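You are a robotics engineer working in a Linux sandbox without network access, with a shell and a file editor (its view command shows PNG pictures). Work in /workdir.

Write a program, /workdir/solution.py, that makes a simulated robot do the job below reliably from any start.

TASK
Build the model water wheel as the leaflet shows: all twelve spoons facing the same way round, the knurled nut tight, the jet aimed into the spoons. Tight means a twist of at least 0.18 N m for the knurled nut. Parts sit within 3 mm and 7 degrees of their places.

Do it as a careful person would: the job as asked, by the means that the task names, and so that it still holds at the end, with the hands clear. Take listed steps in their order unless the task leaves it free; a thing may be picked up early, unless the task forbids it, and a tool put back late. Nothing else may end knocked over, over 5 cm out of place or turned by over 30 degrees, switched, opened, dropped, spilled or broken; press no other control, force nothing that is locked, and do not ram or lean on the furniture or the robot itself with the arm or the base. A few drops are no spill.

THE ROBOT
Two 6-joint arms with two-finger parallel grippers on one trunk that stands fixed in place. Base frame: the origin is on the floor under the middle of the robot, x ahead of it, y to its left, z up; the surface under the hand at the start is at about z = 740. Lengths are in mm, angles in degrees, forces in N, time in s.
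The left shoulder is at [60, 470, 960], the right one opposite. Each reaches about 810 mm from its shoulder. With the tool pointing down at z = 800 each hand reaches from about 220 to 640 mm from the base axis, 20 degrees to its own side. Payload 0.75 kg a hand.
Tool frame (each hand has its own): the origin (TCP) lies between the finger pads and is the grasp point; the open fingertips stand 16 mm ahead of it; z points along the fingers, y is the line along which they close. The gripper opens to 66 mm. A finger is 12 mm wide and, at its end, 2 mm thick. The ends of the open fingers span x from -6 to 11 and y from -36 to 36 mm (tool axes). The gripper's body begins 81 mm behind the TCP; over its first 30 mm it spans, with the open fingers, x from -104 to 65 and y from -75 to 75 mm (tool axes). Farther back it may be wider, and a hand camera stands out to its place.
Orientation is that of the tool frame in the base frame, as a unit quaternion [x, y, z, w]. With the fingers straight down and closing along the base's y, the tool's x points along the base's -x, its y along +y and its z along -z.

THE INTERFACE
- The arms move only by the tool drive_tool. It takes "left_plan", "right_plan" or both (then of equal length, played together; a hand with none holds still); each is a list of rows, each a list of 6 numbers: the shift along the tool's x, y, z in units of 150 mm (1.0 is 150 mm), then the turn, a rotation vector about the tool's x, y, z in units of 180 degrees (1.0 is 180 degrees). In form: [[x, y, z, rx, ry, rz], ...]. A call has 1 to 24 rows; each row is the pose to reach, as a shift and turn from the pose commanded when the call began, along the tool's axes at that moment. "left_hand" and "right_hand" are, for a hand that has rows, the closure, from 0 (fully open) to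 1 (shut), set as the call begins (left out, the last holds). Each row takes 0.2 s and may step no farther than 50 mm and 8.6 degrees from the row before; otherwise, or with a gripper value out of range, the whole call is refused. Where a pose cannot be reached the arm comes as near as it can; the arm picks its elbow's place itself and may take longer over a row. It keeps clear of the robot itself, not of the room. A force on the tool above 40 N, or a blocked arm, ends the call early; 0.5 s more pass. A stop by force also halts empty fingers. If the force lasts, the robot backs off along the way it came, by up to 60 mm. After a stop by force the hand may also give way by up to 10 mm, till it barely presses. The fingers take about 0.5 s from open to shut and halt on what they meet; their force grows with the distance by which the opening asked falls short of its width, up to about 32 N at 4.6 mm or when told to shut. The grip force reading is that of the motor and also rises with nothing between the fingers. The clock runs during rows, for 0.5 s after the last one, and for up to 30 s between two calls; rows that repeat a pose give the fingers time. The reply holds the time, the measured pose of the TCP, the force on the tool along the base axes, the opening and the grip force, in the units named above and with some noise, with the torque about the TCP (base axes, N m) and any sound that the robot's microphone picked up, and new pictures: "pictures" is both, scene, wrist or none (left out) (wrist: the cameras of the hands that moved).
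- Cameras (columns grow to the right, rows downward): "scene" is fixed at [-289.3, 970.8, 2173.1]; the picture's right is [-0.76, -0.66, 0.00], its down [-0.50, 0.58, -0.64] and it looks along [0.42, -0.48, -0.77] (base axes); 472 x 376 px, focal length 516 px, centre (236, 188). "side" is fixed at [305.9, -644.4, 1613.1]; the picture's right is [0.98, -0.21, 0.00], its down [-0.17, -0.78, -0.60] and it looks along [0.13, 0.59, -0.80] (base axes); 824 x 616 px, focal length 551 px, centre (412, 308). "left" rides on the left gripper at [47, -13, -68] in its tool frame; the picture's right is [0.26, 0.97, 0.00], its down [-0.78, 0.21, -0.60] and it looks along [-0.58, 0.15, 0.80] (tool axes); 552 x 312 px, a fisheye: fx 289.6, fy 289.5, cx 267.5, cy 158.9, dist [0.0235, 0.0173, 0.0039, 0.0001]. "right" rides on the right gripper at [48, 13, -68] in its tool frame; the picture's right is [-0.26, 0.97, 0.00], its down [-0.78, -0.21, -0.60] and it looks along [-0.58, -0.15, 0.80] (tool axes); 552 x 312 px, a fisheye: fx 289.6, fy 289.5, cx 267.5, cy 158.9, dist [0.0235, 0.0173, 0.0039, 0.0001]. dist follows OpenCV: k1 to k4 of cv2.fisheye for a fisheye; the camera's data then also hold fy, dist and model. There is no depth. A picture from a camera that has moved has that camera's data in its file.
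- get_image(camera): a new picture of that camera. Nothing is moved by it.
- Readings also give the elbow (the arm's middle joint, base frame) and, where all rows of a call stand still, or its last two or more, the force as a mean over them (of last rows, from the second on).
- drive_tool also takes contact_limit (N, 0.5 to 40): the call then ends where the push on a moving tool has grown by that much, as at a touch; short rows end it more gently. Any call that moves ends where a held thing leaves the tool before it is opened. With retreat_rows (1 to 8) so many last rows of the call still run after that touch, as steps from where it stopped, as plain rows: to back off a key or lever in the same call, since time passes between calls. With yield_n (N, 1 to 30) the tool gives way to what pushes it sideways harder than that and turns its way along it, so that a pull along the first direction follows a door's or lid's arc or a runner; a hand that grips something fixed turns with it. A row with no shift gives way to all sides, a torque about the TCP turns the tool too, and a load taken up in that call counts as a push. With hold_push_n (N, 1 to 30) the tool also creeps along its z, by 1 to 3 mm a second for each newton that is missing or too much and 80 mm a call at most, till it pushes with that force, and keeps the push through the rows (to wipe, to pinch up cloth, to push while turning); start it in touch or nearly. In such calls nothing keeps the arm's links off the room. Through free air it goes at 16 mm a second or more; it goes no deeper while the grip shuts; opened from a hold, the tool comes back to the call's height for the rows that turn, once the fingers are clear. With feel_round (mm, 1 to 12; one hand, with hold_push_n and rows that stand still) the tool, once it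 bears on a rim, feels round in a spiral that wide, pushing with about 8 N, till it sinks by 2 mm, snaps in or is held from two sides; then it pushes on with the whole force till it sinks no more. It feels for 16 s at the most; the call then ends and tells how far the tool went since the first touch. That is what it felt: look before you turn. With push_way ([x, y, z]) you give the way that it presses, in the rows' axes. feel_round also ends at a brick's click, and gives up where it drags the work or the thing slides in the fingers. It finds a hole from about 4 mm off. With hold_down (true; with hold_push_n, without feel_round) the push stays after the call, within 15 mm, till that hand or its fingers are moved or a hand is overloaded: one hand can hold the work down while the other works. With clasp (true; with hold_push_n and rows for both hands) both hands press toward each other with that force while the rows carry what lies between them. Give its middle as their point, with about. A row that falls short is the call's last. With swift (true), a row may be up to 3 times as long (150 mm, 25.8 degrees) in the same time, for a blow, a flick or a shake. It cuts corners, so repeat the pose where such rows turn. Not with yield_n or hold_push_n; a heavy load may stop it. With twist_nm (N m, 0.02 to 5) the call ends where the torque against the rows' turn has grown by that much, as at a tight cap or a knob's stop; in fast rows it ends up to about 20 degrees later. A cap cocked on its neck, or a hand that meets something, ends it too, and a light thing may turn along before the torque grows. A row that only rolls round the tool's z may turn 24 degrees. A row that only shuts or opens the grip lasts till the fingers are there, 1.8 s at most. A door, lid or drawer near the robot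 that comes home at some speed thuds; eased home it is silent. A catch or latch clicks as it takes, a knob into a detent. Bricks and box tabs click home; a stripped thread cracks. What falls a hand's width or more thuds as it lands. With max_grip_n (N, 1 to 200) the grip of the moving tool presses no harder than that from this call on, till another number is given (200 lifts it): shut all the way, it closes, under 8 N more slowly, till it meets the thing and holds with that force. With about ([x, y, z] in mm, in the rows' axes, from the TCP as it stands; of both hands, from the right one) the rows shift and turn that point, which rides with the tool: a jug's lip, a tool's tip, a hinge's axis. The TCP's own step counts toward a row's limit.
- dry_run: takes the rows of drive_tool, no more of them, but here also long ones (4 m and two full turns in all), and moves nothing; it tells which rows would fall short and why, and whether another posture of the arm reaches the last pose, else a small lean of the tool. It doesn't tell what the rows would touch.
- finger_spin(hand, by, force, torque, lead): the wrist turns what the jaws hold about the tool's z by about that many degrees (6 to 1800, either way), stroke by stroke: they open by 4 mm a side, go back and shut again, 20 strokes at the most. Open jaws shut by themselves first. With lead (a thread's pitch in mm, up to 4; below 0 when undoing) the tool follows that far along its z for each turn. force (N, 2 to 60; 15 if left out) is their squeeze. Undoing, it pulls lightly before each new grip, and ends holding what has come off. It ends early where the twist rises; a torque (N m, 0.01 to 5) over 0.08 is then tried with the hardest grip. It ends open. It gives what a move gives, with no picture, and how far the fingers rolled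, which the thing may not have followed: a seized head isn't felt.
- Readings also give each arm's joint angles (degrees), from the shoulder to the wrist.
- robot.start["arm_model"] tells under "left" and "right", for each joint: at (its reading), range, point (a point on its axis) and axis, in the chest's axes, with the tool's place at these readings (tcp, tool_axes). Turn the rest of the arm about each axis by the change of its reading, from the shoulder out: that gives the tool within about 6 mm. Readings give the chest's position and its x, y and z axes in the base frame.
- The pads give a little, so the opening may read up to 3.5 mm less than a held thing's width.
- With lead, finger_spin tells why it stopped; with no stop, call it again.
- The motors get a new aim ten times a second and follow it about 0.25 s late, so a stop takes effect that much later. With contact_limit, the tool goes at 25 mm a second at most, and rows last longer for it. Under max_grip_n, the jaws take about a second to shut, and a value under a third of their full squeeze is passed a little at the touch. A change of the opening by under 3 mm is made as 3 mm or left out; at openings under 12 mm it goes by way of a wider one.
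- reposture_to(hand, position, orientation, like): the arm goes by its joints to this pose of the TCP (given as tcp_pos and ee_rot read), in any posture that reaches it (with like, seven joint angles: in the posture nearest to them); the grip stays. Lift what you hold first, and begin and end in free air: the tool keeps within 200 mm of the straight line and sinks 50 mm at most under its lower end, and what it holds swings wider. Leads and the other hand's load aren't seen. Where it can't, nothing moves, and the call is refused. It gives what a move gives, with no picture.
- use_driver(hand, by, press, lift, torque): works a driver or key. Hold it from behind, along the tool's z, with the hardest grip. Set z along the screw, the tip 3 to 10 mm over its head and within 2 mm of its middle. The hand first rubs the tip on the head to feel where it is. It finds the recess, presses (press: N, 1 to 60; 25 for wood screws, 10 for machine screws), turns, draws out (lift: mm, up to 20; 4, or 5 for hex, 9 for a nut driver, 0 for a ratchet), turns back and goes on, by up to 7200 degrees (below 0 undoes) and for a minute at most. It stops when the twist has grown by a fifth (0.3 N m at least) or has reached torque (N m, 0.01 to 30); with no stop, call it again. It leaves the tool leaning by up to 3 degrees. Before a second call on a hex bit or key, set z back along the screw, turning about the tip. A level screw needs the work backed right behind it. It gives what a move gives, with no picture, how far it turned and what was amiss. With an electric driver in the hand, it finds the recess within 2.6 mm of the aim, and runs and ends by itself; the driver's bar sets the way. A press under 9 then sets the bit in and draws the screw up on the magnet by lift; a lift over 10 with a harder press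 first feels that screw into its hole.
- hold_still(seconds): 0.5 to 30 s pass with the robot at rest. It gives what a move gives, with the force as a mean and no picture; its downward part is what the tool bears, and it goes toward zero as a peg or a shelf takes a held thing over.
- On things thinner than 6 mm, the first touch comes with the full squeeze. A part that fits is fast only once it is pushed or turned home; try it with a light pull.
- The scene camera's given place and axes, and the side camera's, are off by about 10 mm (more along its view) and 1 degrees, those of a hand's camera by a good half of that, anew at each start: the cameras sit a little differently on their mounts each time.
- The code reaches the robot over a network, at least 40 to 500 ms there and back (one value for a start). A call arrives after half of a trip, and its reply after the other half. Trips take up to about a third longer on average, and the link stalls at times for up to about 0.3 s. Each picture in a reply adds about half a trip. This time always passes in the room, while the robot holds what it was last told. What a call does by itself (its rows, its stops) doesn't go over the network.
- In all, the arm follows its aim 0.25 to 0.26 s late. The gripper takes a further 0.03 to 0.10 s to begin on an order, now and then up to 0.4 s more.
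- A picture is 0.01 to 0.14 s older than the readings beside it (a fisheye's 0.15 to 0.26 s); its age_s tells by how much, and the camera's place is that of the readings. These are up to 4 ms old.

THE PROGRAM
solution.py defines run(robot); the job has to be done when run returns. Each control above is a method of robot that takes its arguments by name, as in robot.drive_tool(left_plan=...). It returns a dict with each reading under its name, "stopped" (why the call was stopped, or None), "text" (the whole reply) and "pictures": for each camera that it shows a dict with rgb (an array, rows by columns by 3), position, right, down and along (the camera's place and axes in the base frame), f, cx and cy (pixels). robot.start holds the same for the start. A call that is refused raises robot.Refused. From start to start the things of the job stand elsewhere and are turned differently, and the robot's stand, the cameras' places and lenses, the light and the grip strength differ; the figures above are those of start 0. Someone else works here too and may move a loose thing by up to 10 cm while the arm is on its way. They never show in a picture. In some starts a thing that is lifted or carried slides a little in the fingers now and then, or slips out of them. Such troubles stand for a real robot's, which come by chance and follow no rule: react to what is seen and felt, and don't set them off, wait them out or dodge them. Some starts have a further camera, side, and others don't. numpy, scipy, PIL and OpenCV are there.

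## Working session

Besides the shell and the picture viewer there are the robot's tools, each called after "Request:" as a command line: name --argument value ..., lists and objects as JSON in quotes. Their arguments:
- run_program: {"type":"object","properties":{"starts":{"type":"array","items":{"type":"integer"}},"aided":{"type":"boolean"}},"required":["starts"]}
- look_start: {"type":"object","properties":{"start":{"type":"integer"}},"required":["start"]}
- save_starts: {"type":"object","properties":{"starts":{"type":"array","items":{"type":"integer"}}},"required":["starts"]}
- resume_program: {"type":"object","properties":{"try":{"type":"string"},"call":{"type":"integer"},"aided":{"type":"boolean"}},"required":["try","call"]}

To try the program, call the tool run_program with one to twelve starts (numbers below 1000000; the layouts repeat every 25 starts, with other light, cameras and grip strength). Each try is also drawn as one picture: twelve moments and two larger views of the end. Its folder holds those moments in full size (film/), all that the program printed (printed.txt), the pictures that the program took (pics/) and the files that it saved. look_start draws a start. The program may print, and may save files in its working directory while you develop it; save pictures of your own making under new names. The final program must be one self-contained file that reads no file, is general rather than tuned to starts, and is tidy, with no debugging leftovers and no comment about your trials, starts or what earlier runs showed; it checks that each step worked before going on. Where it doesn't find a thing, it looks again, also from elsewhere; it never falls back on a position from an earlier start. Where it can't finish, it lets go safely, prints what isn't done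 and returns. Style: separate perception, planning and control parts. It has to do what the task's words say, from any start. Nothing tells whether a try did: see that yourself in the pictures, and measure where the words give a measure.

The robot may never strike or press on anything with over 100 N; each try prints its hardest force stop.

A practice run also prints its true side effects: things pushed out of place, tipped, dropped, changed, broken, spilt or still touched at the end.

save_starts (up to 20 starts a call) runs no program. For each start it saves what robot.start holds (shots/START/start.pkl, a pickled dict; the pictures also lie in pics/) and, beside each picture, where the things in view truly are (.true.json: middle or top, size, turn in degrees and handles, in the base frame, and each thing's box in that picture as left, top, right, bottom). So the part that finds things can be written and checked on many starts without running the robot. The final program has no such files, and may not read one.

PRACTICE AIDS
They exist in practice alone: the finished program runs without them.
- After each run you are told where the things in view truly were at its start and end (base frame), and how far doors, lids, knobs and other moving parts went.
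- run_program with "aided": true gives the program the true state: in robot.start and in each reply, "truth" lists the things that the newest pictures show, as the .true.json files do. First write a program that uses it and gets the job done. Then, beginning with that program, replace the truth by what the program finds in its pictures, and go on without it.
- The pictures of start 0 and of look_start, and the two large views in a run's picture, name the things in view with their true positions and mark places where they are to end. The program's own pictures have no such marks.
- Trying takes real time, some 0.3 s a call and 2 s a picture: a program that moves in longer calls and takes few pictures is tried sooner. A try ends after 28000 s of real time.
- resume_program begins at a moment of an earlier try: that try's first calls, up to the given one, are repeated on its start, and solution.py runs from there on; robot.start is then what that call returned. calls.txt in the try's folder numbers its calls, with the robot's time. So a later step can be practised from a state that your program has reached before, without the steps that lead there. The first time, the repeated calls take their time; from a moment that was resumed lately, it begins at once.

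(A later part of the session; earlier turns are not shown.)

```bash
cd /workdir; cat src/40_view.py src/50_find.py
```

```text
# ----------------------------------------------------------------------------------------------------------------
# Perception: pictures, and models laid over them
# ----------------------------------------------------------------------------------------------------------------

FAINT = 0.025
Trace = namedtuple('Trace', 'ids points across pixels steps')
Match = namedtuple('Match', 'slopes offsets weights')


class Calibration:
    """How an arm and its camera truly lie, given what is read.

    The errors are those of the six joints, a step of the shoulder, and a step of the camera on its mount. wood is
    the table's colour as this camera sees it.
    """

    SD = np.r_[0.8, 0.8, 0.8, 3, 2.5, 3, 4, 4, 4, 0.4, 0.4, 0.05, 5, 5, 5, 0.6, 0.6, 0.6]
    GIVE = np.array([0, 0, -0.04, -0.2, -0.28, 0])

    def __init__(self, side, mount):
        self.side, self.mount, self.errors = side, mount, np.zeros(18)
        self.wood = np.zeros(3, np.float32)

    @property
    def base(self):
        return turn_about(SHOULDERS[self.side], nudge(self.errors[6:12]))

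    @property
    def eye(self):
        """The camera's pose in the tool's frame."""
        return self.mount @ nudge(self.errors[12:])

    def frames(self, joints):
        bent = joints + self.errors[:6] + self.GIVE * weight_torques(self.side, joints)
        return self.base @ joint_frames(self.side, bent)

    def tool(self, joints):
        return self.frames(joints)[-1]

    def rough_joints(self, poses):
        """The readings at which the tool is at these poses, without the give of the wrist."""
        return solve_joints(self.side, inverse(self.base) @ np.asarray(poses)) - self.errors[:6]

    def joints(self, pose):
        rough = self.rough_joints(pose)
        return rough - self.GIVE * weight_torques(self.side, rough)

    def slopes(self, joints):
        """The step of the camera (in the base frame) for each of the errors."""
        frames = self.frames(joints)
        turns = [adjoint(frame)[:, 3 + axis] for frame, axis in zip(frames, JOINT_AXES)]
        return np.c_[np.transpose(turns), adjoint(shift(SHOULDERS[self.side])), adjoint(frames[-1] @ self.eye)]


class View:
    """A picture of a hand's camera. free marks where its own fingers are not; blinds are things held before it."""

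    def __init__(self, picture, calibration, joints, gap):
        self.rgb = np.ascontiguousarray(picture['rgb'][..., :3])
        self.focal = np.array([picture['f'], picture['fy']])
        self.middle = np.array([picture['cx'], picture['cy']])
        self.lens = np.array(picture['dist'])
        self.calibration, self.joints, self.gap = calibration, joints, gap
        self.tensors, self.blinds = {}, []
        self.locate()

    @property
    def place(self):
        return self.pose[:3, 3]

    def locate(self, margin=3):
        self.tool = self.calibration.tool(self.joints)
        self.pose = self.tool @ self.calibration.eye
        self.free = np.ones(self.rgb.shape[:2], np.uint8)
        for pose in finger_poses(self.gap):
            for slab in np.round(self.pixels(apply(self.tool @ pose, FINGER_SLABS))).astype(np.int32):
                cv2.fillConvexPoly(self.free, cv2.convexHull(slab), 0)
        self.free = cv2.erode(self.free, np.ones((2 * margin + 1,) * 2), borderValue=0)

    def bend(self, angle):
        square, k = angle * angle, self.lens
        return 1 + square * (k[0] + square * (k[1] + square * (k[2] + square * k[3])))

    def pixels(self, points):
        local = (points - self.place) @ self.pose[:3, :3]
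        radius = np.hypot(local[..., 0], local[..., 1]) + 1e-9
        angle = np.arctan2(radius, local[..., 2])
        return self.middle + self.focal * local[..., :2] * (angle * self.bend(angle) / radius)[..., None]

    def shows(self, pixels):
        return sample(self.free, pixels, cv2.INTER_NEAREST) > 0

    def colours(self, rgb):
        """Brightness, red over green and green over blue, as logarithms, and less those of the table's wood."""
        mix = np.array([[0.35, 0.45, 0.2], [1.6, -1.6, 0], [0, 0.8, -0.8]], np.float32)
        return cv2.transform(np.log(rgb.astype(np.float32) + 18), mix) - self.calibration.wood

    def tensor(self, blur):
        """How sharply the picture changes, and in which way (as a doubled angle)."""
        if blur not in self.tensors:
            smooth = cv2.GaussianBlur(self.colours(self.rgb), (0, 0), blur)
            gx, gy = (cv2.Sobel(smooth, -1, a, 1 - a, scale=np.hypot(blur, 1) / 8) for a in (1, 0))
            total = np.ones((1, 3), np.float32)
            self.tensors[blur] = cv2.merge([cv2.transform(gx * gx - gy * gy, total), cv2.transform(2 * gx * gy, total)])
        return self.tensors[blur]


def sample(image, pixels, how=cv2.INTER_LINEAR):
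    """The image's values at any array of pixels; zero outside."""
    flat = pixels.reshape(-1, 2).astype(np.float32)
    padded = np.zeros((len(flat) // 512 + 1, 512, 2), np.float32)
    padded.reshape(-1, 2)[:len(flat)] = flat
    values = cv2.remap(image, padded, None, how).reshape((-1,) + image.shape[2:])
    return values[:len(flat)].reshape(pixels.shape[:-1] + image.shape[2:])


def in_line(view, a, b):
    """Whether two things may overlap in a view."""
    ways = [thing.centre - view.place for thing in (a, b)]
    sizes = [np.arcsin(min(1.0, thing.shape.radius / np.linalg.norm(way))) for thing, way in zip((a, b), ways)]
    return angle_between(*ways) < np.degrees(sum(sizes))


def unhidden(view, thing, points, others):
    """Which points of a thing are not behind one of the others."""
    seen = np.ones(len(points), bool)
    for other in (*others, *view.blinds):
        if other is not thing and seen.any() and in_line(view, thing, other):
            back = inverse(other.pose)
            seen[seen] = ~other.shape.hides(apply(back, points[seen] + 1.5 * UP), apply(back, view.place))
    return seen


def trace_edges(view, thing, others=(), most=None):
    """Where the edges of a thing should show in a view. A step is one pixel across the edge."""
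    ids, across = thing.shape.edges(apply(inverse(thing.pose), view.place), most)
    points = apply(thing.pose, thing.shape.points[ids])
    pixels = view.pixels(points)
    seen = view.shows(pixels)
    seen[seen] = unhidden(view, thing, points[seen], others)
    points, pixels, across = points[seen], pixels[seen], across[seen] @ thing.pose[:3, :3].T
    reach = np.linalg.norm(points - view.place, axis=1, keepdims=True) / view.focal[0]
    return Trace(ids[seen], points, across / reach, pixels, view.pixels(points + across * reach) - pixels)


def edge_strength(view, pixels, steps, blur):
    way = unit(steps)
    tensor = sample(view.tensor(blur), pixels)
    along = tensor[..., 0] * (way[..., 0] ** 2 - way[..., 1] ** 2) + tensor[..., 1] * 2 * way[..., 0] * way[..., 1]
    return np.sqrt(np.maximum(2 * along - np.hypot(tensor[..., 0], tensor[..., 1]), 0))


def match_edges(view, trace, spread):
    """For each traced point, the three best edges of the picture nearby; spread (pixels) is how far off it may be."""
    blur = 0.8 if spread < 2.5 else 2.0
    stride = max(0.5, blur / 2)
    count = np.ceil((2.5 * spread + 1) / stride) + 1
    offsets = np.arange(-count, count + 1) * stride
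    pixels = trace.pixels[:, None] + trace.steps[:, None] * offsets[:, None]
    strength = edge_strength(view, pixels, trace.steps[:, None], blur)
    left, here, right = strength[:, :-2], strength[:, 1:-1], strength[:, 2:]
    peaks = here * ((here > left) & (here >= right) & view.shows(pixels[:, 1:-1]))
    best = np.argsort(-peaks, axis=1)[:, :3]
    left, here, right, peaks = (np.take_along_axis(a, best, 1) for a in (left, here, right, peaks))
    fine = np.clip(0.5 * (right - left) / np.maximum(2 * here - left - right, 1e-6), -0.5, 0.5)
    slopes = np.c_[trace.across, np.radians(cross(trace.points, trace.across))]
    return Match(slopes, offsets[best + 1] + fine * stride, peaks ** 2 / (peaks ** 2 + FAINT ** 2))


def best_step(blocks, sd, gone, spread):
    """The change of some unknowns that lays traced points on their edges.

    A block is a match, the unknowns that bear on it, and the step in the base frame that each of them causes.
    """
    step = np.zeros(len(gone))
    blocks = [(match, columns, match.slopes @ steps) for match, columns, steps in blocks]
    for narrowing in (1.0, 0.85, 0.7, 0.6):
        matrix, pull = np.diag(1 / np.square(sd)), -gone / np.square(sd)
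        for match, columns, slopes in blocks:
            misses = (match.offsets - (slopes @ step[columns])[:, None]) / (spread * narrowing)
            likely = match.weights * np.exp(-0.5 * misses ** 2)
            share = slopes.T / ((likely.sum(1) + 0.25) * (4 + spread ** 2))
            matrix[np.ix_(columns, columns)] += (share * likely.sum(1)) @ slopes
            pull[columns] += share @ (likely * match.offsets).sum(1)
        step = np.linalg.solve(matrix, pull)
    return step


def trace_all(views, thing, others, most):
    """The traces of a thing and of its riders, each with its view."""
    pieces = thing.pieces()
    others = [other for other in others if other is not thing] + pieces
    traces = [(view, trace_edges(view, piece, others, most)) for view in views for piece in pieces]
    return [(view, trace) for view, trace in traces if len(trace.ids)]


def align(views, thing, sd, spreads, others=(), pivot=None, most=300):
    """A copy of the thing, moved till its edges lie on those of the pictures. Each spread is one round.

    sd says how far it may be off, as a step along the axes of the pivot (by default upright, at the thing's centre).
    """
    pivot = shift(thing.centre) if pivot is None else pivot
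    others = [other for other in others if other is not thing]
    found, gone = thing.at(thing.pose), np.zeros(6)
    for spread in spreads:
        steps = adjoint(shift(apply(pivot, gone[:3]) - pivot[:3, 3]) @ pivot)
        blocks = [(match_edges(view, trace, spread), np.arange(6), steps)
                  for view, trace in trace_all(views, found, others, most)]
        gone = gone + best_step(blocks, sd, gone, spread)
        found.pose = pivot @ nudge(gone) @ inverse(pivot) @ thing.pose
    return found


def support(view, trace, slack=1.0):
    """For each traced point, how clearly (0 to 1) the picture has an edge there."""
    match = match_edges(view, trace, slack)
    return (match.weights * np.exp(-0.5 * (match.offsets / slack) ** 2)).max(1)
# ----------------------------------------------------------------------------------------------------------------
# Perception: finding things
# ----------------------------------------------------------------------------------------------------------------

GOOD_MERIT, FAIR_MERIT = 0.8, 0.66
HOME_SD = np.array([1.5, 1, 1, 1.5, 1.5, 1.5])


def ramp(values, low, high):
    return np.clip((values - low) / (high - low), 0, 1)


def glare(colours):
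    return 0.6 * ramp(colours[..., 0], 0.35, 0.55)


def brass(colours):
    return np.maximum(ramp(colours[..., 2], 0.02, 0.16) * ramp(colours[..., 1], 0.55, 0.35), glare(colours))


def copper(colours):
    return np.maximum(ramp(colours[..., 1], 0.15, 0.4) * ramp(colours[..., 2], -0.3, -0.15), 0.7 * glare(colours))


def red_paint(colours):
    return ramp(colours[..., 1], 0.35, 0.7) * ramp(colours[..., 2], 0.0, -0.15)


def dark_wood(colours):
    return ramp(colours[..., 1], 0.0, 0.15) * ramp(colours[..., 1], 0.7, 0.5) * ramp(colours[..., 2], 0.05, -0.05)


def pale_wood(colours):
    return (ramp(colours[..., 1], -0.02, -0.12) * ramp(colours[..., 1], -0.45, -0.35) * ramp(colours[..., 0], -0.45, -0.15)
            * ramp(colours[..., 2], -0.3, -0.22) * ramp(colours[..., 2], 0.08, 0.0))


def turned(poses, step, span=360):
    return [rz(yaw) @ pose for pose in poses for yaw in range(0, span, step)]


def leaning(angle):
    return [rz(yaw) @ rx(angle) @ rz(-yaw) for yaw in range(0, 360, 45)]


# How a shape is told: its colour, the heights of its middle, the ways it may lie, and the turns that look alike.
Looks = namedtuple('Looks', 'tint heights rests twins')
RING_RESTS = [rx(0), *leaning(25), *turned([rx(90)], 20, 180)]
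LOOKS = {
    HUB: Looks(dark_wood, (19, 31), turned([rx(0)], 5, 30), turned([rx(0)], 30, 90)),
    COVER: Looks(red_paint, (6, 16), [rx(0), *leaning(15)], [rx(0), turn_about(8 * UP, rx(180))]),
    WASHER: Looks(copper, (8, 13, 18, 25), RING_RESTS, [rx(0)]),
    NOZZLE: Looks(copper, (18, 29, 40, 51), turned([rx(90), rx(-90), *[ry(a) for a in range(0, 360, 30)]], 20),
                  [turn_about(15 * UP, turn) for turn in (rx(90), rx(-90), *turned([rx(0), rx(180)], 90))]),
    PULLEY: Looks(pale_wood, (18, 23, 28, 35), RING_RESTS, turned([rx(0)], 22, 80)),
    SPOON: Looks(brass, (7, 13, 19, 25, 31), turned([rx(-90), rx(0), rx(180)], 10), [rx(a) for a in (0, 90, 180, 270)]),
    NUT: Looks(brass, (12, 17, 22, 29), RING_RESTS, [rx(0)])}


class Chart:
    """Views laid on a level plane and averaged: their colours, a tint, and their edges as doubled angles."""

    def __init__(self, views, z, bounds, cell, tint=None):
        (x0, y0), (x1, y1) = bounds
        self.points = np.moveaxis(np.mgrid[x0:x1:cell, y0:y1:cell, z:z + 1][..., 0], 0, -1).astype(np.float32)
        self.cell = cell
        sums = np.zeros(self.points.shape[:2] + (7,), np.float32)
        for view in views:
            reach = 1.5 * (view.place[2] - z)
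            first, last = (np.maximum((view.place[:2] + r - bounds[0]) / cell, 0).astype(int) for r in (-reach, reach))
            window = slice(first[0], last[0]), slice(first[1], last[1])
            points = self.points[window]
            if min(points.shape[:2]) < 5:
                continue
            pixels = view.pixels(points)
            weight = cv2.erode(sample(view.free, pixels, cv2.INTER_NEAREST), np.ones((5, 5)))
            if weight.any():
                weight = weight * np.square(np.square(unit(points - view.place)[..., 2]))
                colours = view.colours(sample(cv2.GaussianBlur(view.rgb, (0, 0), 0.45 * cell), pixels))
                gx, gy = (cv2.Sobel(colours, -1, 1 - a, a, scale=1 / 8) for a in (1, 0))
                edges = np.dstack([dot(gx, gx) - dot(gy, gy), 2 * dot(gx, gy)])
                edges /= np.hypot(edges[..., :1], edges[..., 1:]) + 0.05 ** 2
                sums[window] += np.dstack([colours, edges, tint(colours) if tint else 0 * weight, np.ones_like(weight)]) * weight[..., None]
        self.seen = sums[..., 6] > 0.1
        self.colours = sums[..., :3] / (sums[..., 6:] + 1e-6)
        self.layers = cv2.split(sums[..., 3:6] / (sums[..., 6:] + 0.1))


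def stencil(shape, pose, cell, half):
    """What a shape looks like from above, to go with the layers of a chart."""
    ids, across = shape.edges(apply(inverse(pose), 2000 * UP))
    outline, (ax, ay, _) = apply(pose, shape.points[ids]), (across @ pose[:3, :3].T).T
    kernels = []
    for points, values in ((outline, ax * ax - ay * ay), (outline, 2 * ax * ay), (apply(pose, shape.skin), 0.6)):
        kernel = np.zeros((2 * half + 1,) * 2, np.float32)
        np.add.at(kernel, tuple(np.round(points[:, :2] / cell).astype(int).T + half), values)
        kernels.append(cv2.GaussianBlur(kernel, (3, 3), 0.6) / len(points))
    return kernels


def proposals(charts, shape, rests, count, apart):
    """The best places for a shape in any of these orientations; no two are both near and turned alike."""
    found, cell, (rows, cols) = [], charts[0].cell, charts[0].seen.shape
    half = int(shape.radius / cell) + 2
    size = [fft.next_fast_len(max(length, half + 1) + half, True) for length in (rows, cols)]
    spectra = fft.rfft2([chart.layers for chart in charts], size)
    for rest in rests:
        centred = rest @ shift(-shape.centre)
        product = spectra * fft.rfft2(stencil(shape, centred, cell, half), size).conj()
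        scores = np.roll(fft.irfft2(product.sum(1), size), half, (1, 2))[:, :rows, :cols]
        best = scores.max(0)
        peaks = np.argwhere(best == cv2.dilate(best, np.ones((int(2 * apart / cell) + 1,) * 2)))
        for x, y in peaks[np.argsort(-best[tuple(peaks.T)])[:count]]:
            found.append((best[x, y], Thing(shape, shift(charts[scores[:, x, y].argmax()].points[x, y]) @ centred)))
    kept = []
    for score, thing in sorted(found, key=lambda item: -item[0]):
        if not any(np.linalg.norm((thing.centre - other.centre)[:2]) < apart and alike(thing, other) for _, other in kept):
            kept.append((score, thing))
            if len(kept) == count:
                break
    return kept


def alike(a, b):
    """Whether two things of one shape are turned much the same way."""
    return all(angle_between(a.pose[:3, axis], b.pose[:3, axis]) < 35 for axis in ((0, 2) if a.shape is NOZZLE else (0,)))


def best_views(views, point, count):
    """Those views that show a point best."""
    around = point + 20 * np.array([[1, 0, 0], [-1, 0, 0], [0, 1, 0], [0, -1, 0], [0, 0, 0]])
    merits = [view.shows(view.pixels(around)).mean() ** 2 * (view.place - point)[2] / np.square(view.place - point).sum()
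              for view in views]
    return [views[k] for k in np.argsort(merits)[::-1][:count] if merits[k] > 0]


def edge_share(views, thing, others=(), slack=1.0):
    """How much of a thing's edges the views bear out."""
    values = [support(view, trace, slack) for view, trace in trace_all(views, thing, others, 300)]
    values = np.concatenate([[0.0]] + values)
    return values.sum() / (len(values) + 10)


def tint_share(views, thing, others=()):
    """How much of a thing has the right colour in the views."""
    points, values = apply(thing.pose, thing.shape.outline), [[0.0]]
    for view in views:
        pixels = view.pixels(points + 0.1 * (thing.centre - points))
        seen = view.shows(pixels) & unhidden(view, thing, points, [*others, *thing.pieces()])
        values.append(LOOKS[thing.shape].tint(view.colours(sample(view.rgb, pixels)[None]))[0, seen])
    return np.concatenate(values).mean()


def merit(views, thing, others=(), slack=1.0):
    tint = tint_share(views, thing, others) if thing.shape in LOOKS else 0.7
    return edge_share(views, thing, others, slack) + 0.4 * tint


def overlap(thing, others):
    """How much of a thing lies in the space that other parts take."""
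    parts = [other for other in others if other.shape in LOOKS]
    return (distances_to(parts, apply(thing.pose, thing.shape.inner)) < 1.0).mean()


def unrest(thing, others):
    """What speaks against a loose thing's pose: that it hangs in the air, or is sunk into what it lies on."""
    points = apply(thing.pose, thing.shape.skin)
    gap = min(points[:, 2].min() - TABLE, distances_to(others, points).min())
    return 0.025 * np.clip(max(gap - 3, -gap - 1.5), 0, 8)


def find_landmark(views, shape, bounds):
    """The rack, the tray or the stand, flat on the table."""
    chart = Chart(views, TABLE + (19 if shape is STAND else MAT), np.array(bounds), 4.0)
    found = []
    for _, guess in proposals([chart], shape, turned([rx(0)], 3, 180), 3, 20):
        near = best_views(views, guess.centre, 8)
        for yaw in (0, 90, 180, 270):
            pose = shift(*guess.centre[:2], TABLE) @ rz(heading(guess.pose[:2, 0]) + yaw)
            thing = align(near, Thing(shape, pose), FLAT_SD, (7, 5, 3), pivot=pose, most=250)
            found.append((edge_share(near, thing, slack=2.0), thing))
    return max(found, key=lambda item: item[0])[1]


def settle(views, guess, others):
    """The best fit near a guess, among the ways of lying that look alike from above."""
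    near, sd = best_views(views, guess.centre, 6), np.array([8, 8, 8, 15, 15, 15])
    tries = [align(near[:4], guess.at(guess.pose @ twin), sd, (6, 4, 2.4), most=120) for twin in LOOKS[guess.shape].twins]
    tries = sorted(tries, key=lambda thing: 0.5 * unrest(thing, others) - merit(near[:4], thing, slack=1.5))[:2]
    tries = [align(near, thing, sd, (2.4, 1.5, 1.2), others, most=200) for thing in tries]
    for thing in tries:
        thing.merit = merit(near, thing, others) - unrest(thing, others)
    return best_of(tries)


def best_of(things):
    return max(things, key=lambda thing: thing.merit)


def at_home(views, shape, scene, bounds):
    """Fits for things of a shape at the free places, within bounds, where the kit keeps them."""
    fits = []
    for guess in [Thing(shape, mat.pose @ pose) for mat in scene.things for pose in HOMES.get((shape, mat.shape), ())]:
        if (np.clip(guess.centre[:2], *bounds) == guess.centre[:2]).all() and overlap(guess, scene.things) < 0.3:
            near = best_views(views, guess.centre, 6)
            fits.append(align(near, guess, HOME_SD, (2.4, 1.5, 1.2), scene.things, most=200))
            fits[-1].merit = merit(near, fits[-1], scene.things)
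    return fits


def windows(views, shape, scene, known, bounds, raised):
    """Parts of the table that have the colour of a shape and are not taken by a known thing; the likeliest first."""
    looks = LOOKS[shape]
    charts = [Chart(views, TABLE + raised + looks.heights[end], bounds, 4.0, looks.tint) for end in (0, -1)]
    tint = np.maximum(*(chart.layers[2] for chart in charts)) * (scene.off_leaflet(charts[0].points) > -15)
    for thing in known:
        if thing.shape in LOOKS and not (raised and thing.shape in (HUB, COVER)):
            cells = np.round((apply(thing.pose, thing.shape.outline)[:, 1::-1] - bounds[0, ::-1]) / 4).astype(np.int32)
            cv2.fillConvexPoly(tint, cv2.convexHull(cells), 0)
    size = int(min(shape.radius, 50) / 5) | 1
    tint = cv2.blur(tint, (size, size))
    labels, _ = ndimage.label(cv2.dilate(np.uint8(tint > 0.22), np.ones((size, size))))
    margin = np.array([[-0.8], [0.8]]) * shape.radius
    return [bounds[0] + 4 * np.array([[x.start, y.start], [x.stop, y.stop]]) + margin
            for x, y in sorted(ndimage.find_objects(labels), key=lambda box: -tint[box].max())]


def find(views, shape, scene, count=1, bounds=None, raised=0.0):
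    """Up to so many things of a shape that the scene does not have yet. They may lie raised above the table."""
    looks, known, found = LOOKS[shape], scene.things, []
    bounds = scene.bounds if bounds is None else np.clip(bounds, *scene.bounds)
    fits = at_home(views, shape, scene, bounds)
    while len(found) < count:
        wanted, guesses, tried = count - len(found), [], 0
        for window in windows(views, shape, scene, known + found, bounds, raised)[:wanted + 4]:
            charts = [Chart(views, TABLE + raised + height, window, 2.0, looks.tint) for height in looks.heights]
            guesses += proposals(charts, shape, looks.rests, 2 * wanted + 8, 12)
        for _, guess in sorted(guesses, key=lambda item: -item[0]):
            good = [thing for thing in fits if thing.merit > GOOD_MERIT + 0.03]
            if tried < 2 * wanted + 8 and overlap(guess, known + found + good) < 0.3:
                fits.append(settle(views, guess, known + found))
                tried += 1
        for thing in sorted(fits, key=lambda fit: -fit.merit):
            if thing.merit > FAIR_MERIT and len(found) < count and overlap(thing, known + found) < 0.15:
                found.append(thing)
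        if len(found) == count - wanted:
            break
        fits = []
    return found
```

```bash
cd /workdir; cat src/55_calibrate.py src/58_check.py src/60_space.py src/62_grips.py
```

```text
# ----------------------------------------------------------------------------------------------------------------
# Perception: calibration
# ----------------------------------------------------------------------------------------------------------------

FLAT_SD = np.array([20, 20, 0.05, 0.01, 0.01, 5])


def finger_blocks(view, spread, columns):
    """Matches for the ends of the hand's own fingers; they bear on the camera's place on its mount."""
    bare = copy.copy(view)
    bare.free = cv2.erode(np.ones_like(view.free), np.ones((5, 5)), borderValue=0)
    traces = [trace_edges(bare, Thing(FINGER_END, view.tool @ pose)) for pose in finger_poses(view.gap)]
    return [(match_edges(bare, trace, spread), columns, -adjoint(view.pose)) for trace in traces]


def mean_view(views):
    """The mean of views of one camera: the fingers stay sharp and all else fades."""
    view = copy.copy(views[0])
    view.rgb, view.tensors = np.mean([view.rgb for view in views], 0), {}
    return view


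def calibrate_eye(survey):
    fingers, calibration = survey[-1], survey[-1].calibration
    for spread in (10, 8, 6, 4, 3, 2, 1.5):
        blocks = finger_blocks(fingers, spread, np.arange(6))
        calibration.errors[12:] += best_step(blocks, Calibration.SD[12:], calibration.errors[12:], spread)
        fingers.locate()


def calibrate_wrist(survey):
    """Finds the errors of the wrist's joints roughly, as those with which the views agree best on the table's colours."""
    views, calibration = survey[:-1], survey[-1].calibration
    grid = np.mgrid[240:660:8, -500:500:8, TABLE + 8:TABLE + 9].reshape(3, -1).T
    grid = grid[grid[:, 1] * INWARD[calibration.side] < 100]
    colours = [cv2.GaussianBlur(view.colours(view.rgb)[..., 1:], (0, 0), 2) for view in views]

    def disagreement(errors):
        calibration.errors[3:6] = errors
        values, weights = [], []
        for view, colour in zip(views, colours):
            view.pose = calibration.tool(view.joints) @ calibration.eye
            pixels = view.pixels(grid)
            values.append(sample(colour, pixels))
            weights.append(view.shows(pixels) * unit(grid - view.place)[:, 2] ** 4)
        values, weights = np.array(values), np.array(weights)[..., None]
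        mean = (values * weights).sum(0) / (weights.sum(0) + 1e-9)
        return (np.minimum(abs(values - mean), 0.2) * weights).sum() / weights.sum()

    start = min(itertools.product((-4, 0, 4), (-4, 0, 4), [0]), key=disagreement)
    simplex = np.r_[[start], start + 2 * np.eye(3)]
    best = optimize.minimize(disagreement, start, method='Nelder-Mead', options=dict(initial_simplex=simplex, xatol=0.25))
    calibration.errors[3:6] = best.x


def calibrate_colour(survey):
    chart = Chart(survey[:-1], TABLE, np.array([[200, -600], [800, 600]]), 8.0)
    colours = chart.colours[chart.seen]
    wood = np.percentile(colours, 60, axis=0)
    for _ in range(5):
        wood = np.average(colours, 0, np.exp(-np.square((colours - wood) / [0.3, 0.1, 0.1]).sum(1)) + 1e-9)
    survey[-1].calibration.wood += wood


def calibrate(surveys, landmarks, spreads):
    """Adjusts the arms' calibrations, and the places of landmarks that lie flat on the table, to the views.

    Both are given by side. The last view of each survey is the one of its fingers.
    """
    calibrations = [views[0].calibration for views in surveys.values()]
    things = list(dict.fromkeys(itertools.chain(*landmarks.values())))
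    columns = {item: 18 * k + np.arange(18) for k, item in enumerate(calibrations)}
    columns.update({item: 18 * len(calibrations) + 6 * k + np.arange(6) for k, item in enumerate(things)})
    sd = np.r_[np.tile(Calibration.SD, len(calibrations)), np.tile(FLAT_SD, len(things))]
    for spread in spreads:
        blocks = []
        for side, (*views, fingers) in surveys.items():
            own = columns[fingers.calibration]
            blocks += 4 * finger_blocks(fingers, min(spread, 2), own[12:])
            for view in views:
                slopes = view.calibration.slopes(view.joints)
                blocks += [(match_edges(view, trace_edges(view, thing, landmarks[side], 400), spread),
                            np.r_[own, columns[thing]], np.c_[-slopes, adjoint(thing.pose)])
                           for thing in landmarks[side] if np.linalg.norm((thing.place - view.place)[:2]) < 480]
        gone = np.concatenate([item.errors for item in calibrations] + [np.zeros(6 * len(things))])
        step = best_step(blocks, sd, gone, spread)
        for item in calibrations:
            item.errors += step[columns[item]]
        for thing in things:
            moved = thing.pose @ nudge(step[columns[thing]])
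            thing.pose = shift(*moved[:2, 3], TABLE) @ rz(heading(moved[:2, 0]))
        for view in itertools.chain(*surveys.values()):
            view.locate()


def mismatch(surveys, mats):
    """The move that lays what the right arm has seen on what the left has seen, judged by each other's mats."""
    middle = (mats[LEFT].place + mats[RIGHT].place) / 2
    moves = np.array([shift(x, y, 0) @ turn_about(middle, rz(yaw))
                      for x, y, yaw in itertools.product(range(-36, 37, 4), range(-36, 37, 4), (-3, -1.5, 0, 1.5, 3))])
    scores = np.zeros(len(moves))
    for side, mat, poses in ((LEFT, mats[RIGHT], moves), (RIGHT, mats[LEFT], np.linalg.inv(moves))):
        for view in best_views(surveys[side][:-1], (middle + mat.place) / 2, 5):
            trace = trace_edges(view, mat, most=200)
            pixels = view.pixels(apply_each(poses, trace.points))
            strength = edge_strength(view, pixels, trace.steps, 2.0) * view.shows(pixels)
            scores += (strength / (strength + 0.05)).sum(1)
    return moves[scores.argmax()]


def read_surveys(views):
    """Calibrates both arms by their surveys. Returns the rack, the tray and the stand."""
    surveys, mats, stands = {}, {}, {}
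    for side, shape in ((LEFT, RACK), (RIGHT, TRAY)):
        own = [view for view in views if view.calibration.side == side]
        surveys[side] = own + [mean_view(own)]
        for step in (calibrate_eye, calibrate_wrist, calibrate_colour):
            step(surveys[side])
            for view in surveys[side]:
                view.locate()
        mats[side] = find_landmark(own, shape, np.array([[150, -330], [800, 330]]) - [0, 300 * INWARD[side]])
        stands[side] = find_landmark(own, STAND, [[150, -350], [800, 300]])
        calibrate({side: surveys[side]}, {side: [mats[side], stands[side]]}, (6, 4, 3, 2))
    move = mismatch(surveys, mats)
    errors = surveys[RIGHT][0].calibration.errors
    errors[0] += heading(move[:2, 0])
    errors[6:9] += apply(move, SHOULDERS[RIGHT]) - SHOULDERS[RIGHT]
    for thing in (mats[RIGHT], stands[RIGHT]):
        thing.pose = move @ thing.pose
    for view in surveys[RIGHT]:
        view.locate()
    calibrate(surveys, {side: [*mats.values(), stands[side]] for side in surveys}, (5, 4, 3, 2, 1.5, 1.2))
    return mats[LEFT], mats[RIGHT], stands[views[-1].calibration.side]
# ----------------------------------------------------------------------------------------------------------------
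# Perception: checking on known things
# ----------------------------------------------------------------------------------------------------------------

POOR_MERIT = 0.55
LOOSE_SD = np.array([3, 3, 2, 5, 5, 5])
BASE_SD = np.array([3, 3, 1, 0.3, 0.3, 3])
SEATED_SD = np.array([2, 2, 2, 3, 3, 3])
HELD_SD = np.array([3, 0.3, 3, 3, 6, 1.5])
PASSING_SD = np.array([2, 2, 2, 2, 2, 2])
NARROW, WIDE = (2.4, 1.5, 1.2), (7, 4.5, 2.4, 1.5, 1.2)


def least_merit(shape):
    return 0.5


def refit(views, thing, sd, others, guesses=(), pivot=None, enough=GOOD_MERIT):
    """A known thing where the views have it. Guesses are further poses to begin from, if its own is not enough."""
    def fit(start, spreads, handicap):
        found = align(views, start, sd, spreads, others, pivot)
        found.merit = merit(views, found, others, 1.5) - handicap
        return found

    best = best_of([fit(thing, NARROW, 0.0), fit(thing, WIDE, 0.01)])
    if best.merit < enough:
        starts = sorted(map(thing.at, guesses), key=lambda start: -merit(views[-1:], start, others, 5))
        best = best_of([best] + [fit(start, WIDE, 0.04) for start in starts[:8]])
    return best


def refit_loose(views, part, scene):
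    """A loose part near where it was."""
    others = scene.without(part)
    found = refit(views, part, LOOSE_SD, others)
    found.merit -= unrest(found, others)
    return found if found.merit > GOOD_MERIT + 0.15 else best_of([found, settle(views, part, others)])


def refit_base(views, base, scene, laden=False):
    """The stand or the hub near where it was; laden, it is judged together with what it bears, and may have spun."""
    start = (scene.laden(base) if laden else base).at(levelled(base.pose))
    others = scene.without(base, *(scene.borne_by(base) if laden else ()))
    spun = [start.pose @ rz(yaw) for yaw in range(-45, 46, 5) if laden and base.shape is HUB]
    return refit(views, start, BASE_SD, others, spun)


def refit_held(view, shape, grip, others):
    """A part in the hand that took a view, by a grip from which it may have slid."""
    pinch, pose = view.tool @ shift(PINCH - 2 * UP), view.tool @ inverse(grip.pose)
    twins = LOOKS[SPOON].twins if shape is SPOON else [np.eye(4)]
    slid = [pinch @ shift(x, 0, z) @ ry(angle) @ inverse(pinch) @ pose @ twin
            for x, z, angle, twin in itertools.product((-6, 0, 6), (-4, 0, 4), range(-60, 61, 12), twins)]
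    bare = copy.copy(view)
    bare.blinds = []
    return refit([bare], Thing(shape, pose), HELD_SD, others, slid, pinch)


def deviation(shape, pose, other):
    """How far apart two poses of a shape are, in mm and in degrees. The turn of a round part about its axis is free."""
    distance = np.linalg.norm(apply(pose, shape.centre) - apply(other, shape.centre))
    if shape in (WASHER, COVER, NUT):
        return distance, angle_between(pose[:3, 2], other[:3, 2])
    return distance, np.linalg.norm(step_between(pose, other)[3:])


def sits(views, part, place, scene):
    """Whether the views show a part in a place on its base, the right way round. If so, it is moved to where it is."""
    goal, others = part.base.pose @ place, scene.without(part)
    found = refit(views, part.at(goal), SEATED_SD, others)
    distance, angle = deviation(part.shape, found.pose, goal)
    if found.merit < POOR_MERIT or distance > 3.5 or angle > 7:
        return False
    if part.shape in (SPOON, NOZZLE):
        reversed_ = part.at(found.pose @ (rx(180) if part.shape is SPOON else rz(180)))
        if refit(views, reversed_, SEATED_SD, others).merit > found.merit:
            return False
    part.pose = found.pose
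    return True
# ----------------------------------------------------------------------------------------------------------------
# Planning: free space and routes
# ----------------------------------------------------------------------------------------------------------------

TRAVEL = np.array([9.0, 9.0, 7.0, 3.5, 4.0, 1.6])
ROUTE_ROOM = 12.0


def hand_points(gap):
    return np.r_[finger_points(gap), PALM.points]


def hand_things(tool, gap):
    return [Thing(PALM, tool)] + [Thing(FINGER, tool @ pose) for pose in finger_poses(gap)]


def travel(a, b):
    """About how far (mm) the hand goes between two sets of joint angles."""
    return np.linalg.norm((b - a) * TRAVEL, axis=-1)


def plan_route(scene, arm, goal, things):
    """Joint angles, from one to the next of which the arm can go straight, ending at the goal; None if there are none."""
    points, start = arm.points(), arm.joints

    def room(path):
        return scene.room(apply_each([arm.calibration.tool(joints) for joints in path], points), things).min(1)

    ends = np.minimum(room([start, goal]) - 1.5, ROUTE_ROOM)

    def free(a, b):
        path = np.linspace(a, b, int(travel(a, b) / 14) + 2)
        needed = np.minimum(ends[0] + 0.1 * travel(start, path), ends[1] + 0.1 * travel(goal, path))
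        return all((room(path[k::4]) >= np.minimum(needed[k::4], ROUTE_ROOM)).all() for k in range(min(4, len(path))))

    def escapes(joints):
        pose, back = arm.calibration.tool(joints), unit((SHOULDERS[arm.side] - arm.calibration.tool(joints)[:3, 3]) * [1, 1, 0])
        poses = [shift(UP * up + back * inward) @ pose for up, inward in ((50, 0), (50, 50), (110, 30), (110, 110), (0, 90))]
        poses += [shift(UP * 60) @ pose @ shift(0, 0, -60), pose @ shift(0, 0, -70)]
        return [joints] + [via for via in arm.calibration.rough_joints(poses) if joint_room(via) > 0 and free(joints, via)]

    if free(start, goal):
        return [goal]
    firsts, lasts = escapes(start), escapes(goal)
    pairs = sorted(itertools.product(firsts, lasts), key=lambda p: travel(start, p[0]) + travel(*p) + travel(p[1], goal))
    for first, last in pairs[1:]:
        if free(first, last):
            return [first, last, goal]
    for swing, reach in itertools.product((0, -20, 20), ((-5, 95), (-30, 115), (10, 65))):
        for first, last in pairs[::3]:
            middle = (first + last) / 2
            middle[:3] = middle[0] + swing * INWARD[arm.side], *reach
            if free(first, middle) and free(middle, last):
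                return [first, middle, last, goal]
    return None


def sight_line(calibration):
    """The direction (in the tool's frame) of the middle of what the camera sees beside the fingers."""
    return unit([-0.38, -0.1 * calibration.eye[1, 3] / 13, 0.92])


def viewpoint(calibration, point, height, lean, roll, veer=0.0):
    """The tool's pose from which its camera, so high above a point, looks at it."""
    turn = pointing(bearing_of(calibration.side, point) + veer, lean, roll)
    sight = turn[:3, :3] @ sight_line(calibration)
    return shift(point + sight * height / min(sight[2], -0.4)) @ turn @ shift(-calibration.eye[:3, 3])


def viewpoints(scene, arm, point, height, count, things):
    """Free poses, one after the other, from which the camera sees a point from different sides."""
    calibration = arm.calibration
    poses = np.array([viewpoint(calibration, point, height, lean, roll, veer) for lean, roll, veer in itertools.product(
        (-15, 0, 15, 30, 45), (-165, -120, -80, -40, 0, 40, 80, 120, 165), (-40, 0, 40))])
    joints = calibration.rough_joints(poses)
    sights = unit((poses @ calibration.eye)[:, :3, 3] - point)
    costs = np.where((joint_room(joints) > 5) & (sights[:, 2] > 0.65), 3 * (1 - sights[:, 2]), np.inf)
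    found, before = [], arm.joints
    while len(found) < count and np.isfinite(costs).any():
        best = np.argmin(costs + np.nan_to_num(travel(before, joints)) / 500)
        costs[best] = np.inf
        if scene.room(apply(poses[best], arm.points()), things).min() > ROUTE_ROOM:
            found.append(poses[best])
            before = joints[best]
            costs += 2 * np.exp(-np.square(sights - sights[best]).sum(1) / 0.25)
    return found


def survey_poses(calibration):
    """Poses from which the camera sees its half of the table twice over, with the wrist turned every way."""
    side = calibration.side
    stops = [(-14, 300, -12, 0), (-10, 470, 0, 0), (0, 620, 15, 10), (25, 630, 10, -20), (48, 660, 18, 0), (30, 470, -10, 15),
             (40, 320, -15, -10), (57, 500, 10, 85), (42, 480, 20, 95), (26, 400, 0, 90), (10, 420, 10, 80),
             (-8, 290, 12, 160), (-2, 450, 30, 165), (14, 570, 35, 165), (30, 400, 25, 165), (48, 580, 35, 160),
             (38, 560, 15, -100), (6, 440, 10, -90)]
    return [viewpoint(calibration, apply(shift(SHOULDERS[side] * [1, 1, 0]) @ rz(INWARD[side] * bearing), [reach, 0, TABLE]),
                      250, lean, INWARD[side] * roll) for bearing, reach, lean, roll in stops]
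# ----------------------------------------------------------------------------------------------------------------
# Planning: grips and seats
# ----------------------------------------------------------------------------------------------------------------

PINCH = np.array([3.6, 0.0, 15.15])

# pose is that of the tool in the part's frame; gap is how far the fingers open to come and to go.
Grip = namedtuple('Grip', 'pose width gap cost')

# A part goes down into its seat from so high (entry) above one of the poses, which are in the frame of the base.
Seat = namedtuple('Seat', 'base poses entry')


def opening_for(width):
    return float(np.clip(width + 9, 14, FULL_GAP))


def pinches(frame, width, leans, depths, cost=0.0):
    """Grips that close along the frame's y, with the fingertips so deep beyond its origin."""
    return [Grip(frame @ ry(lean) @ rz(roll) @ shift(UP * depth - PINCH), width, opening_for(width),
                 cost + (wrap(lean, 180) / 60) ** 2 + 0.2 * (max(depths) - depth))
            for lean, roll, depth in itertools.product(leans, (0, 180), depths)]


def round_pinches(height, width, leans, depths, step=20, cost=0.0):
    return [grip for yaw in range(0, 360, step)
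            for grip in pinches(shift(0, 0, height) @ rz(yaw) @ rx(180), width, leans, depths, cost)]


# Grips for turning: of the nut in its own frame, and of the hub by its sleeve.
NUT_GRIPS = pinches(rx(180), 44.8, range(0, 41, 10), (1.5,))
SLEEVE_GRIPS = pinches(shift(0, 0, 44) @ rx(180), 23.6, range(0, 41, 10), (3.0,))


def spoon_grips():
    grips, leans = [], range(-45, 46, 15)
    for x in (4, 9, 14, 20, 26, 32, 37):
        cost = ((x - 26) / 35) ** 2
        for turn in (90, 270):
            grips += pinches(shift(x, 0, 0) @ rx(turn), STEM_HEIGHT, leans, (2.5, 0.5), cost)
        for turn in (0, 180):
            grips += pinches(shift(x, 0, 0) @ rx(turn), 12 if x == 4 else STEM_WIDTH, leans, (2.5, -2.0), cost)
    return grips


def nozzle_grips():
    all_round = range(0, 360, 20)
    return (pinches(shift(0, 0, 16) @ rx(180), 25, all_round, (5.0,))
            + pinches(shift(0, 0, 6.4) @ rx(90), 44.8, all_round, (3.0,), 0.5)
            + [grip for yaw in (0, 90) for grip in pinches(shift(0, 0, -10) @ rz(yaw), 18.1, range(-100, 101, 20), (2.0,), 0.5)])


def approach_points(gap):
    """Points of the hand, and of the way of its fingertips as it comes."""
    tips = FINGER_RINGS[0] - UP * np.arange(5, 36, 5)[:, None, None]
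    return np.concatenate([hand_points(gap)] + [apply(pose, tips[:, :4].reshape(-1, 3)) for pose in finger_poses(gap)])


@cache
def grips_of(shape):
    """The grips of a shape in which the hand meets it with the fingertips alone."""
    upright, any_way = range(0, 61, 15), range(0, 181, 15)
    grips = {WASHER: lambda: round_pinches(0, 40, any_way, (2.0, 0.0)),
             NUT: lambda: round_pinches(0, 44.8, any_way, (3.0, 0.5)),
             PULLEY: lambda: round_pinches(0, 54, any_way, (5.0,)),
             COVER: lambda: round_pinches(10, 47.6, upright, (2.5, 0.0)),
             HUB: lambda: round_pinches(60, 16.5, upright, (4.0,), 90) + round_pinches(44, 23.6, upright, (3.0,), cost=1.0),
             SPOON: spoon_grips, NOZZLE: nozzle_grips}[shape]()
    return [grip for grip in grips if shape.distances(apply(grip.pose, approach_points(grip.gap))).min() > 2
            and shape.distances(apply(grip.pose, finger_points(grip.width))).min() > -0.7]


@cache
def seat_of(shape):
    def level(height, step, flips=(0, 180)):
        return np.array([shift(0, 0, height) @ rz(yaw) @ rx(flip) for yaw in range(0, 360, step) for flip in flips])

    slots = [rz(360 / SLOTS * k) @ shift(ROOT_RADIUS, 0, SLOT_FLOOR + STEM_HEIGHT / 2) for k in range(SLOTS)]
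    return {WASHER: Seat(STAND, level(BOSS_TOP + WASHER_HEIGHT / 2, 15), AXLE_TOP - BOSS_TOP),
            HUB: Seat(STAND, level(BOSS_TOP + WASHER_HEIGHT, 15, [0]), AXLE_TOP - BOSS_TOP - WASHER_HEIGHT),
            SPOON: Seat(HUB, np.array(slots), DRUM_TOP - SLOT_FLOOR),
            COVER: Seat(HUB, level(DRUM_TOP, 15, [0]), HUB_TOP - DRUM_TOP),
            NUT: Seat(HUB, level(THREAD_START + NUT_HEIGHT / 2, 15), HUB_TOP - THREAD_START),
            PULLEY: Seat(HUB, level(THREAD_TOP + PULLEY_HEIGHT / 2, 90), HUB_TOP - THREAD_TOP),
            NOZZLE: Seat(STAND, np.array([shift(*SOCKET, SOCKET_TOP) @ rz(-90)]), PEG_LENGTH)}[shape]


def root_cost(grip):
    """How far a grip of a spoon is from one that leaves the root free, and in the camera's sight."""
    tip, along = apply(grip.pose, PINCH), grip.pose[:3, 2]
    if not (19 < tip[0] < 41 and tip[2] < 4.5 and along[2] < -0.6):
        return np.inf
    return ((tip[0] - 26) / 7) ** 2 + 0.5 * max(tip[2] + 1, 0) + 10 * max(along[0] + 0.15, 0) + 12 * (grip.pose[0, 0] > 0)
```

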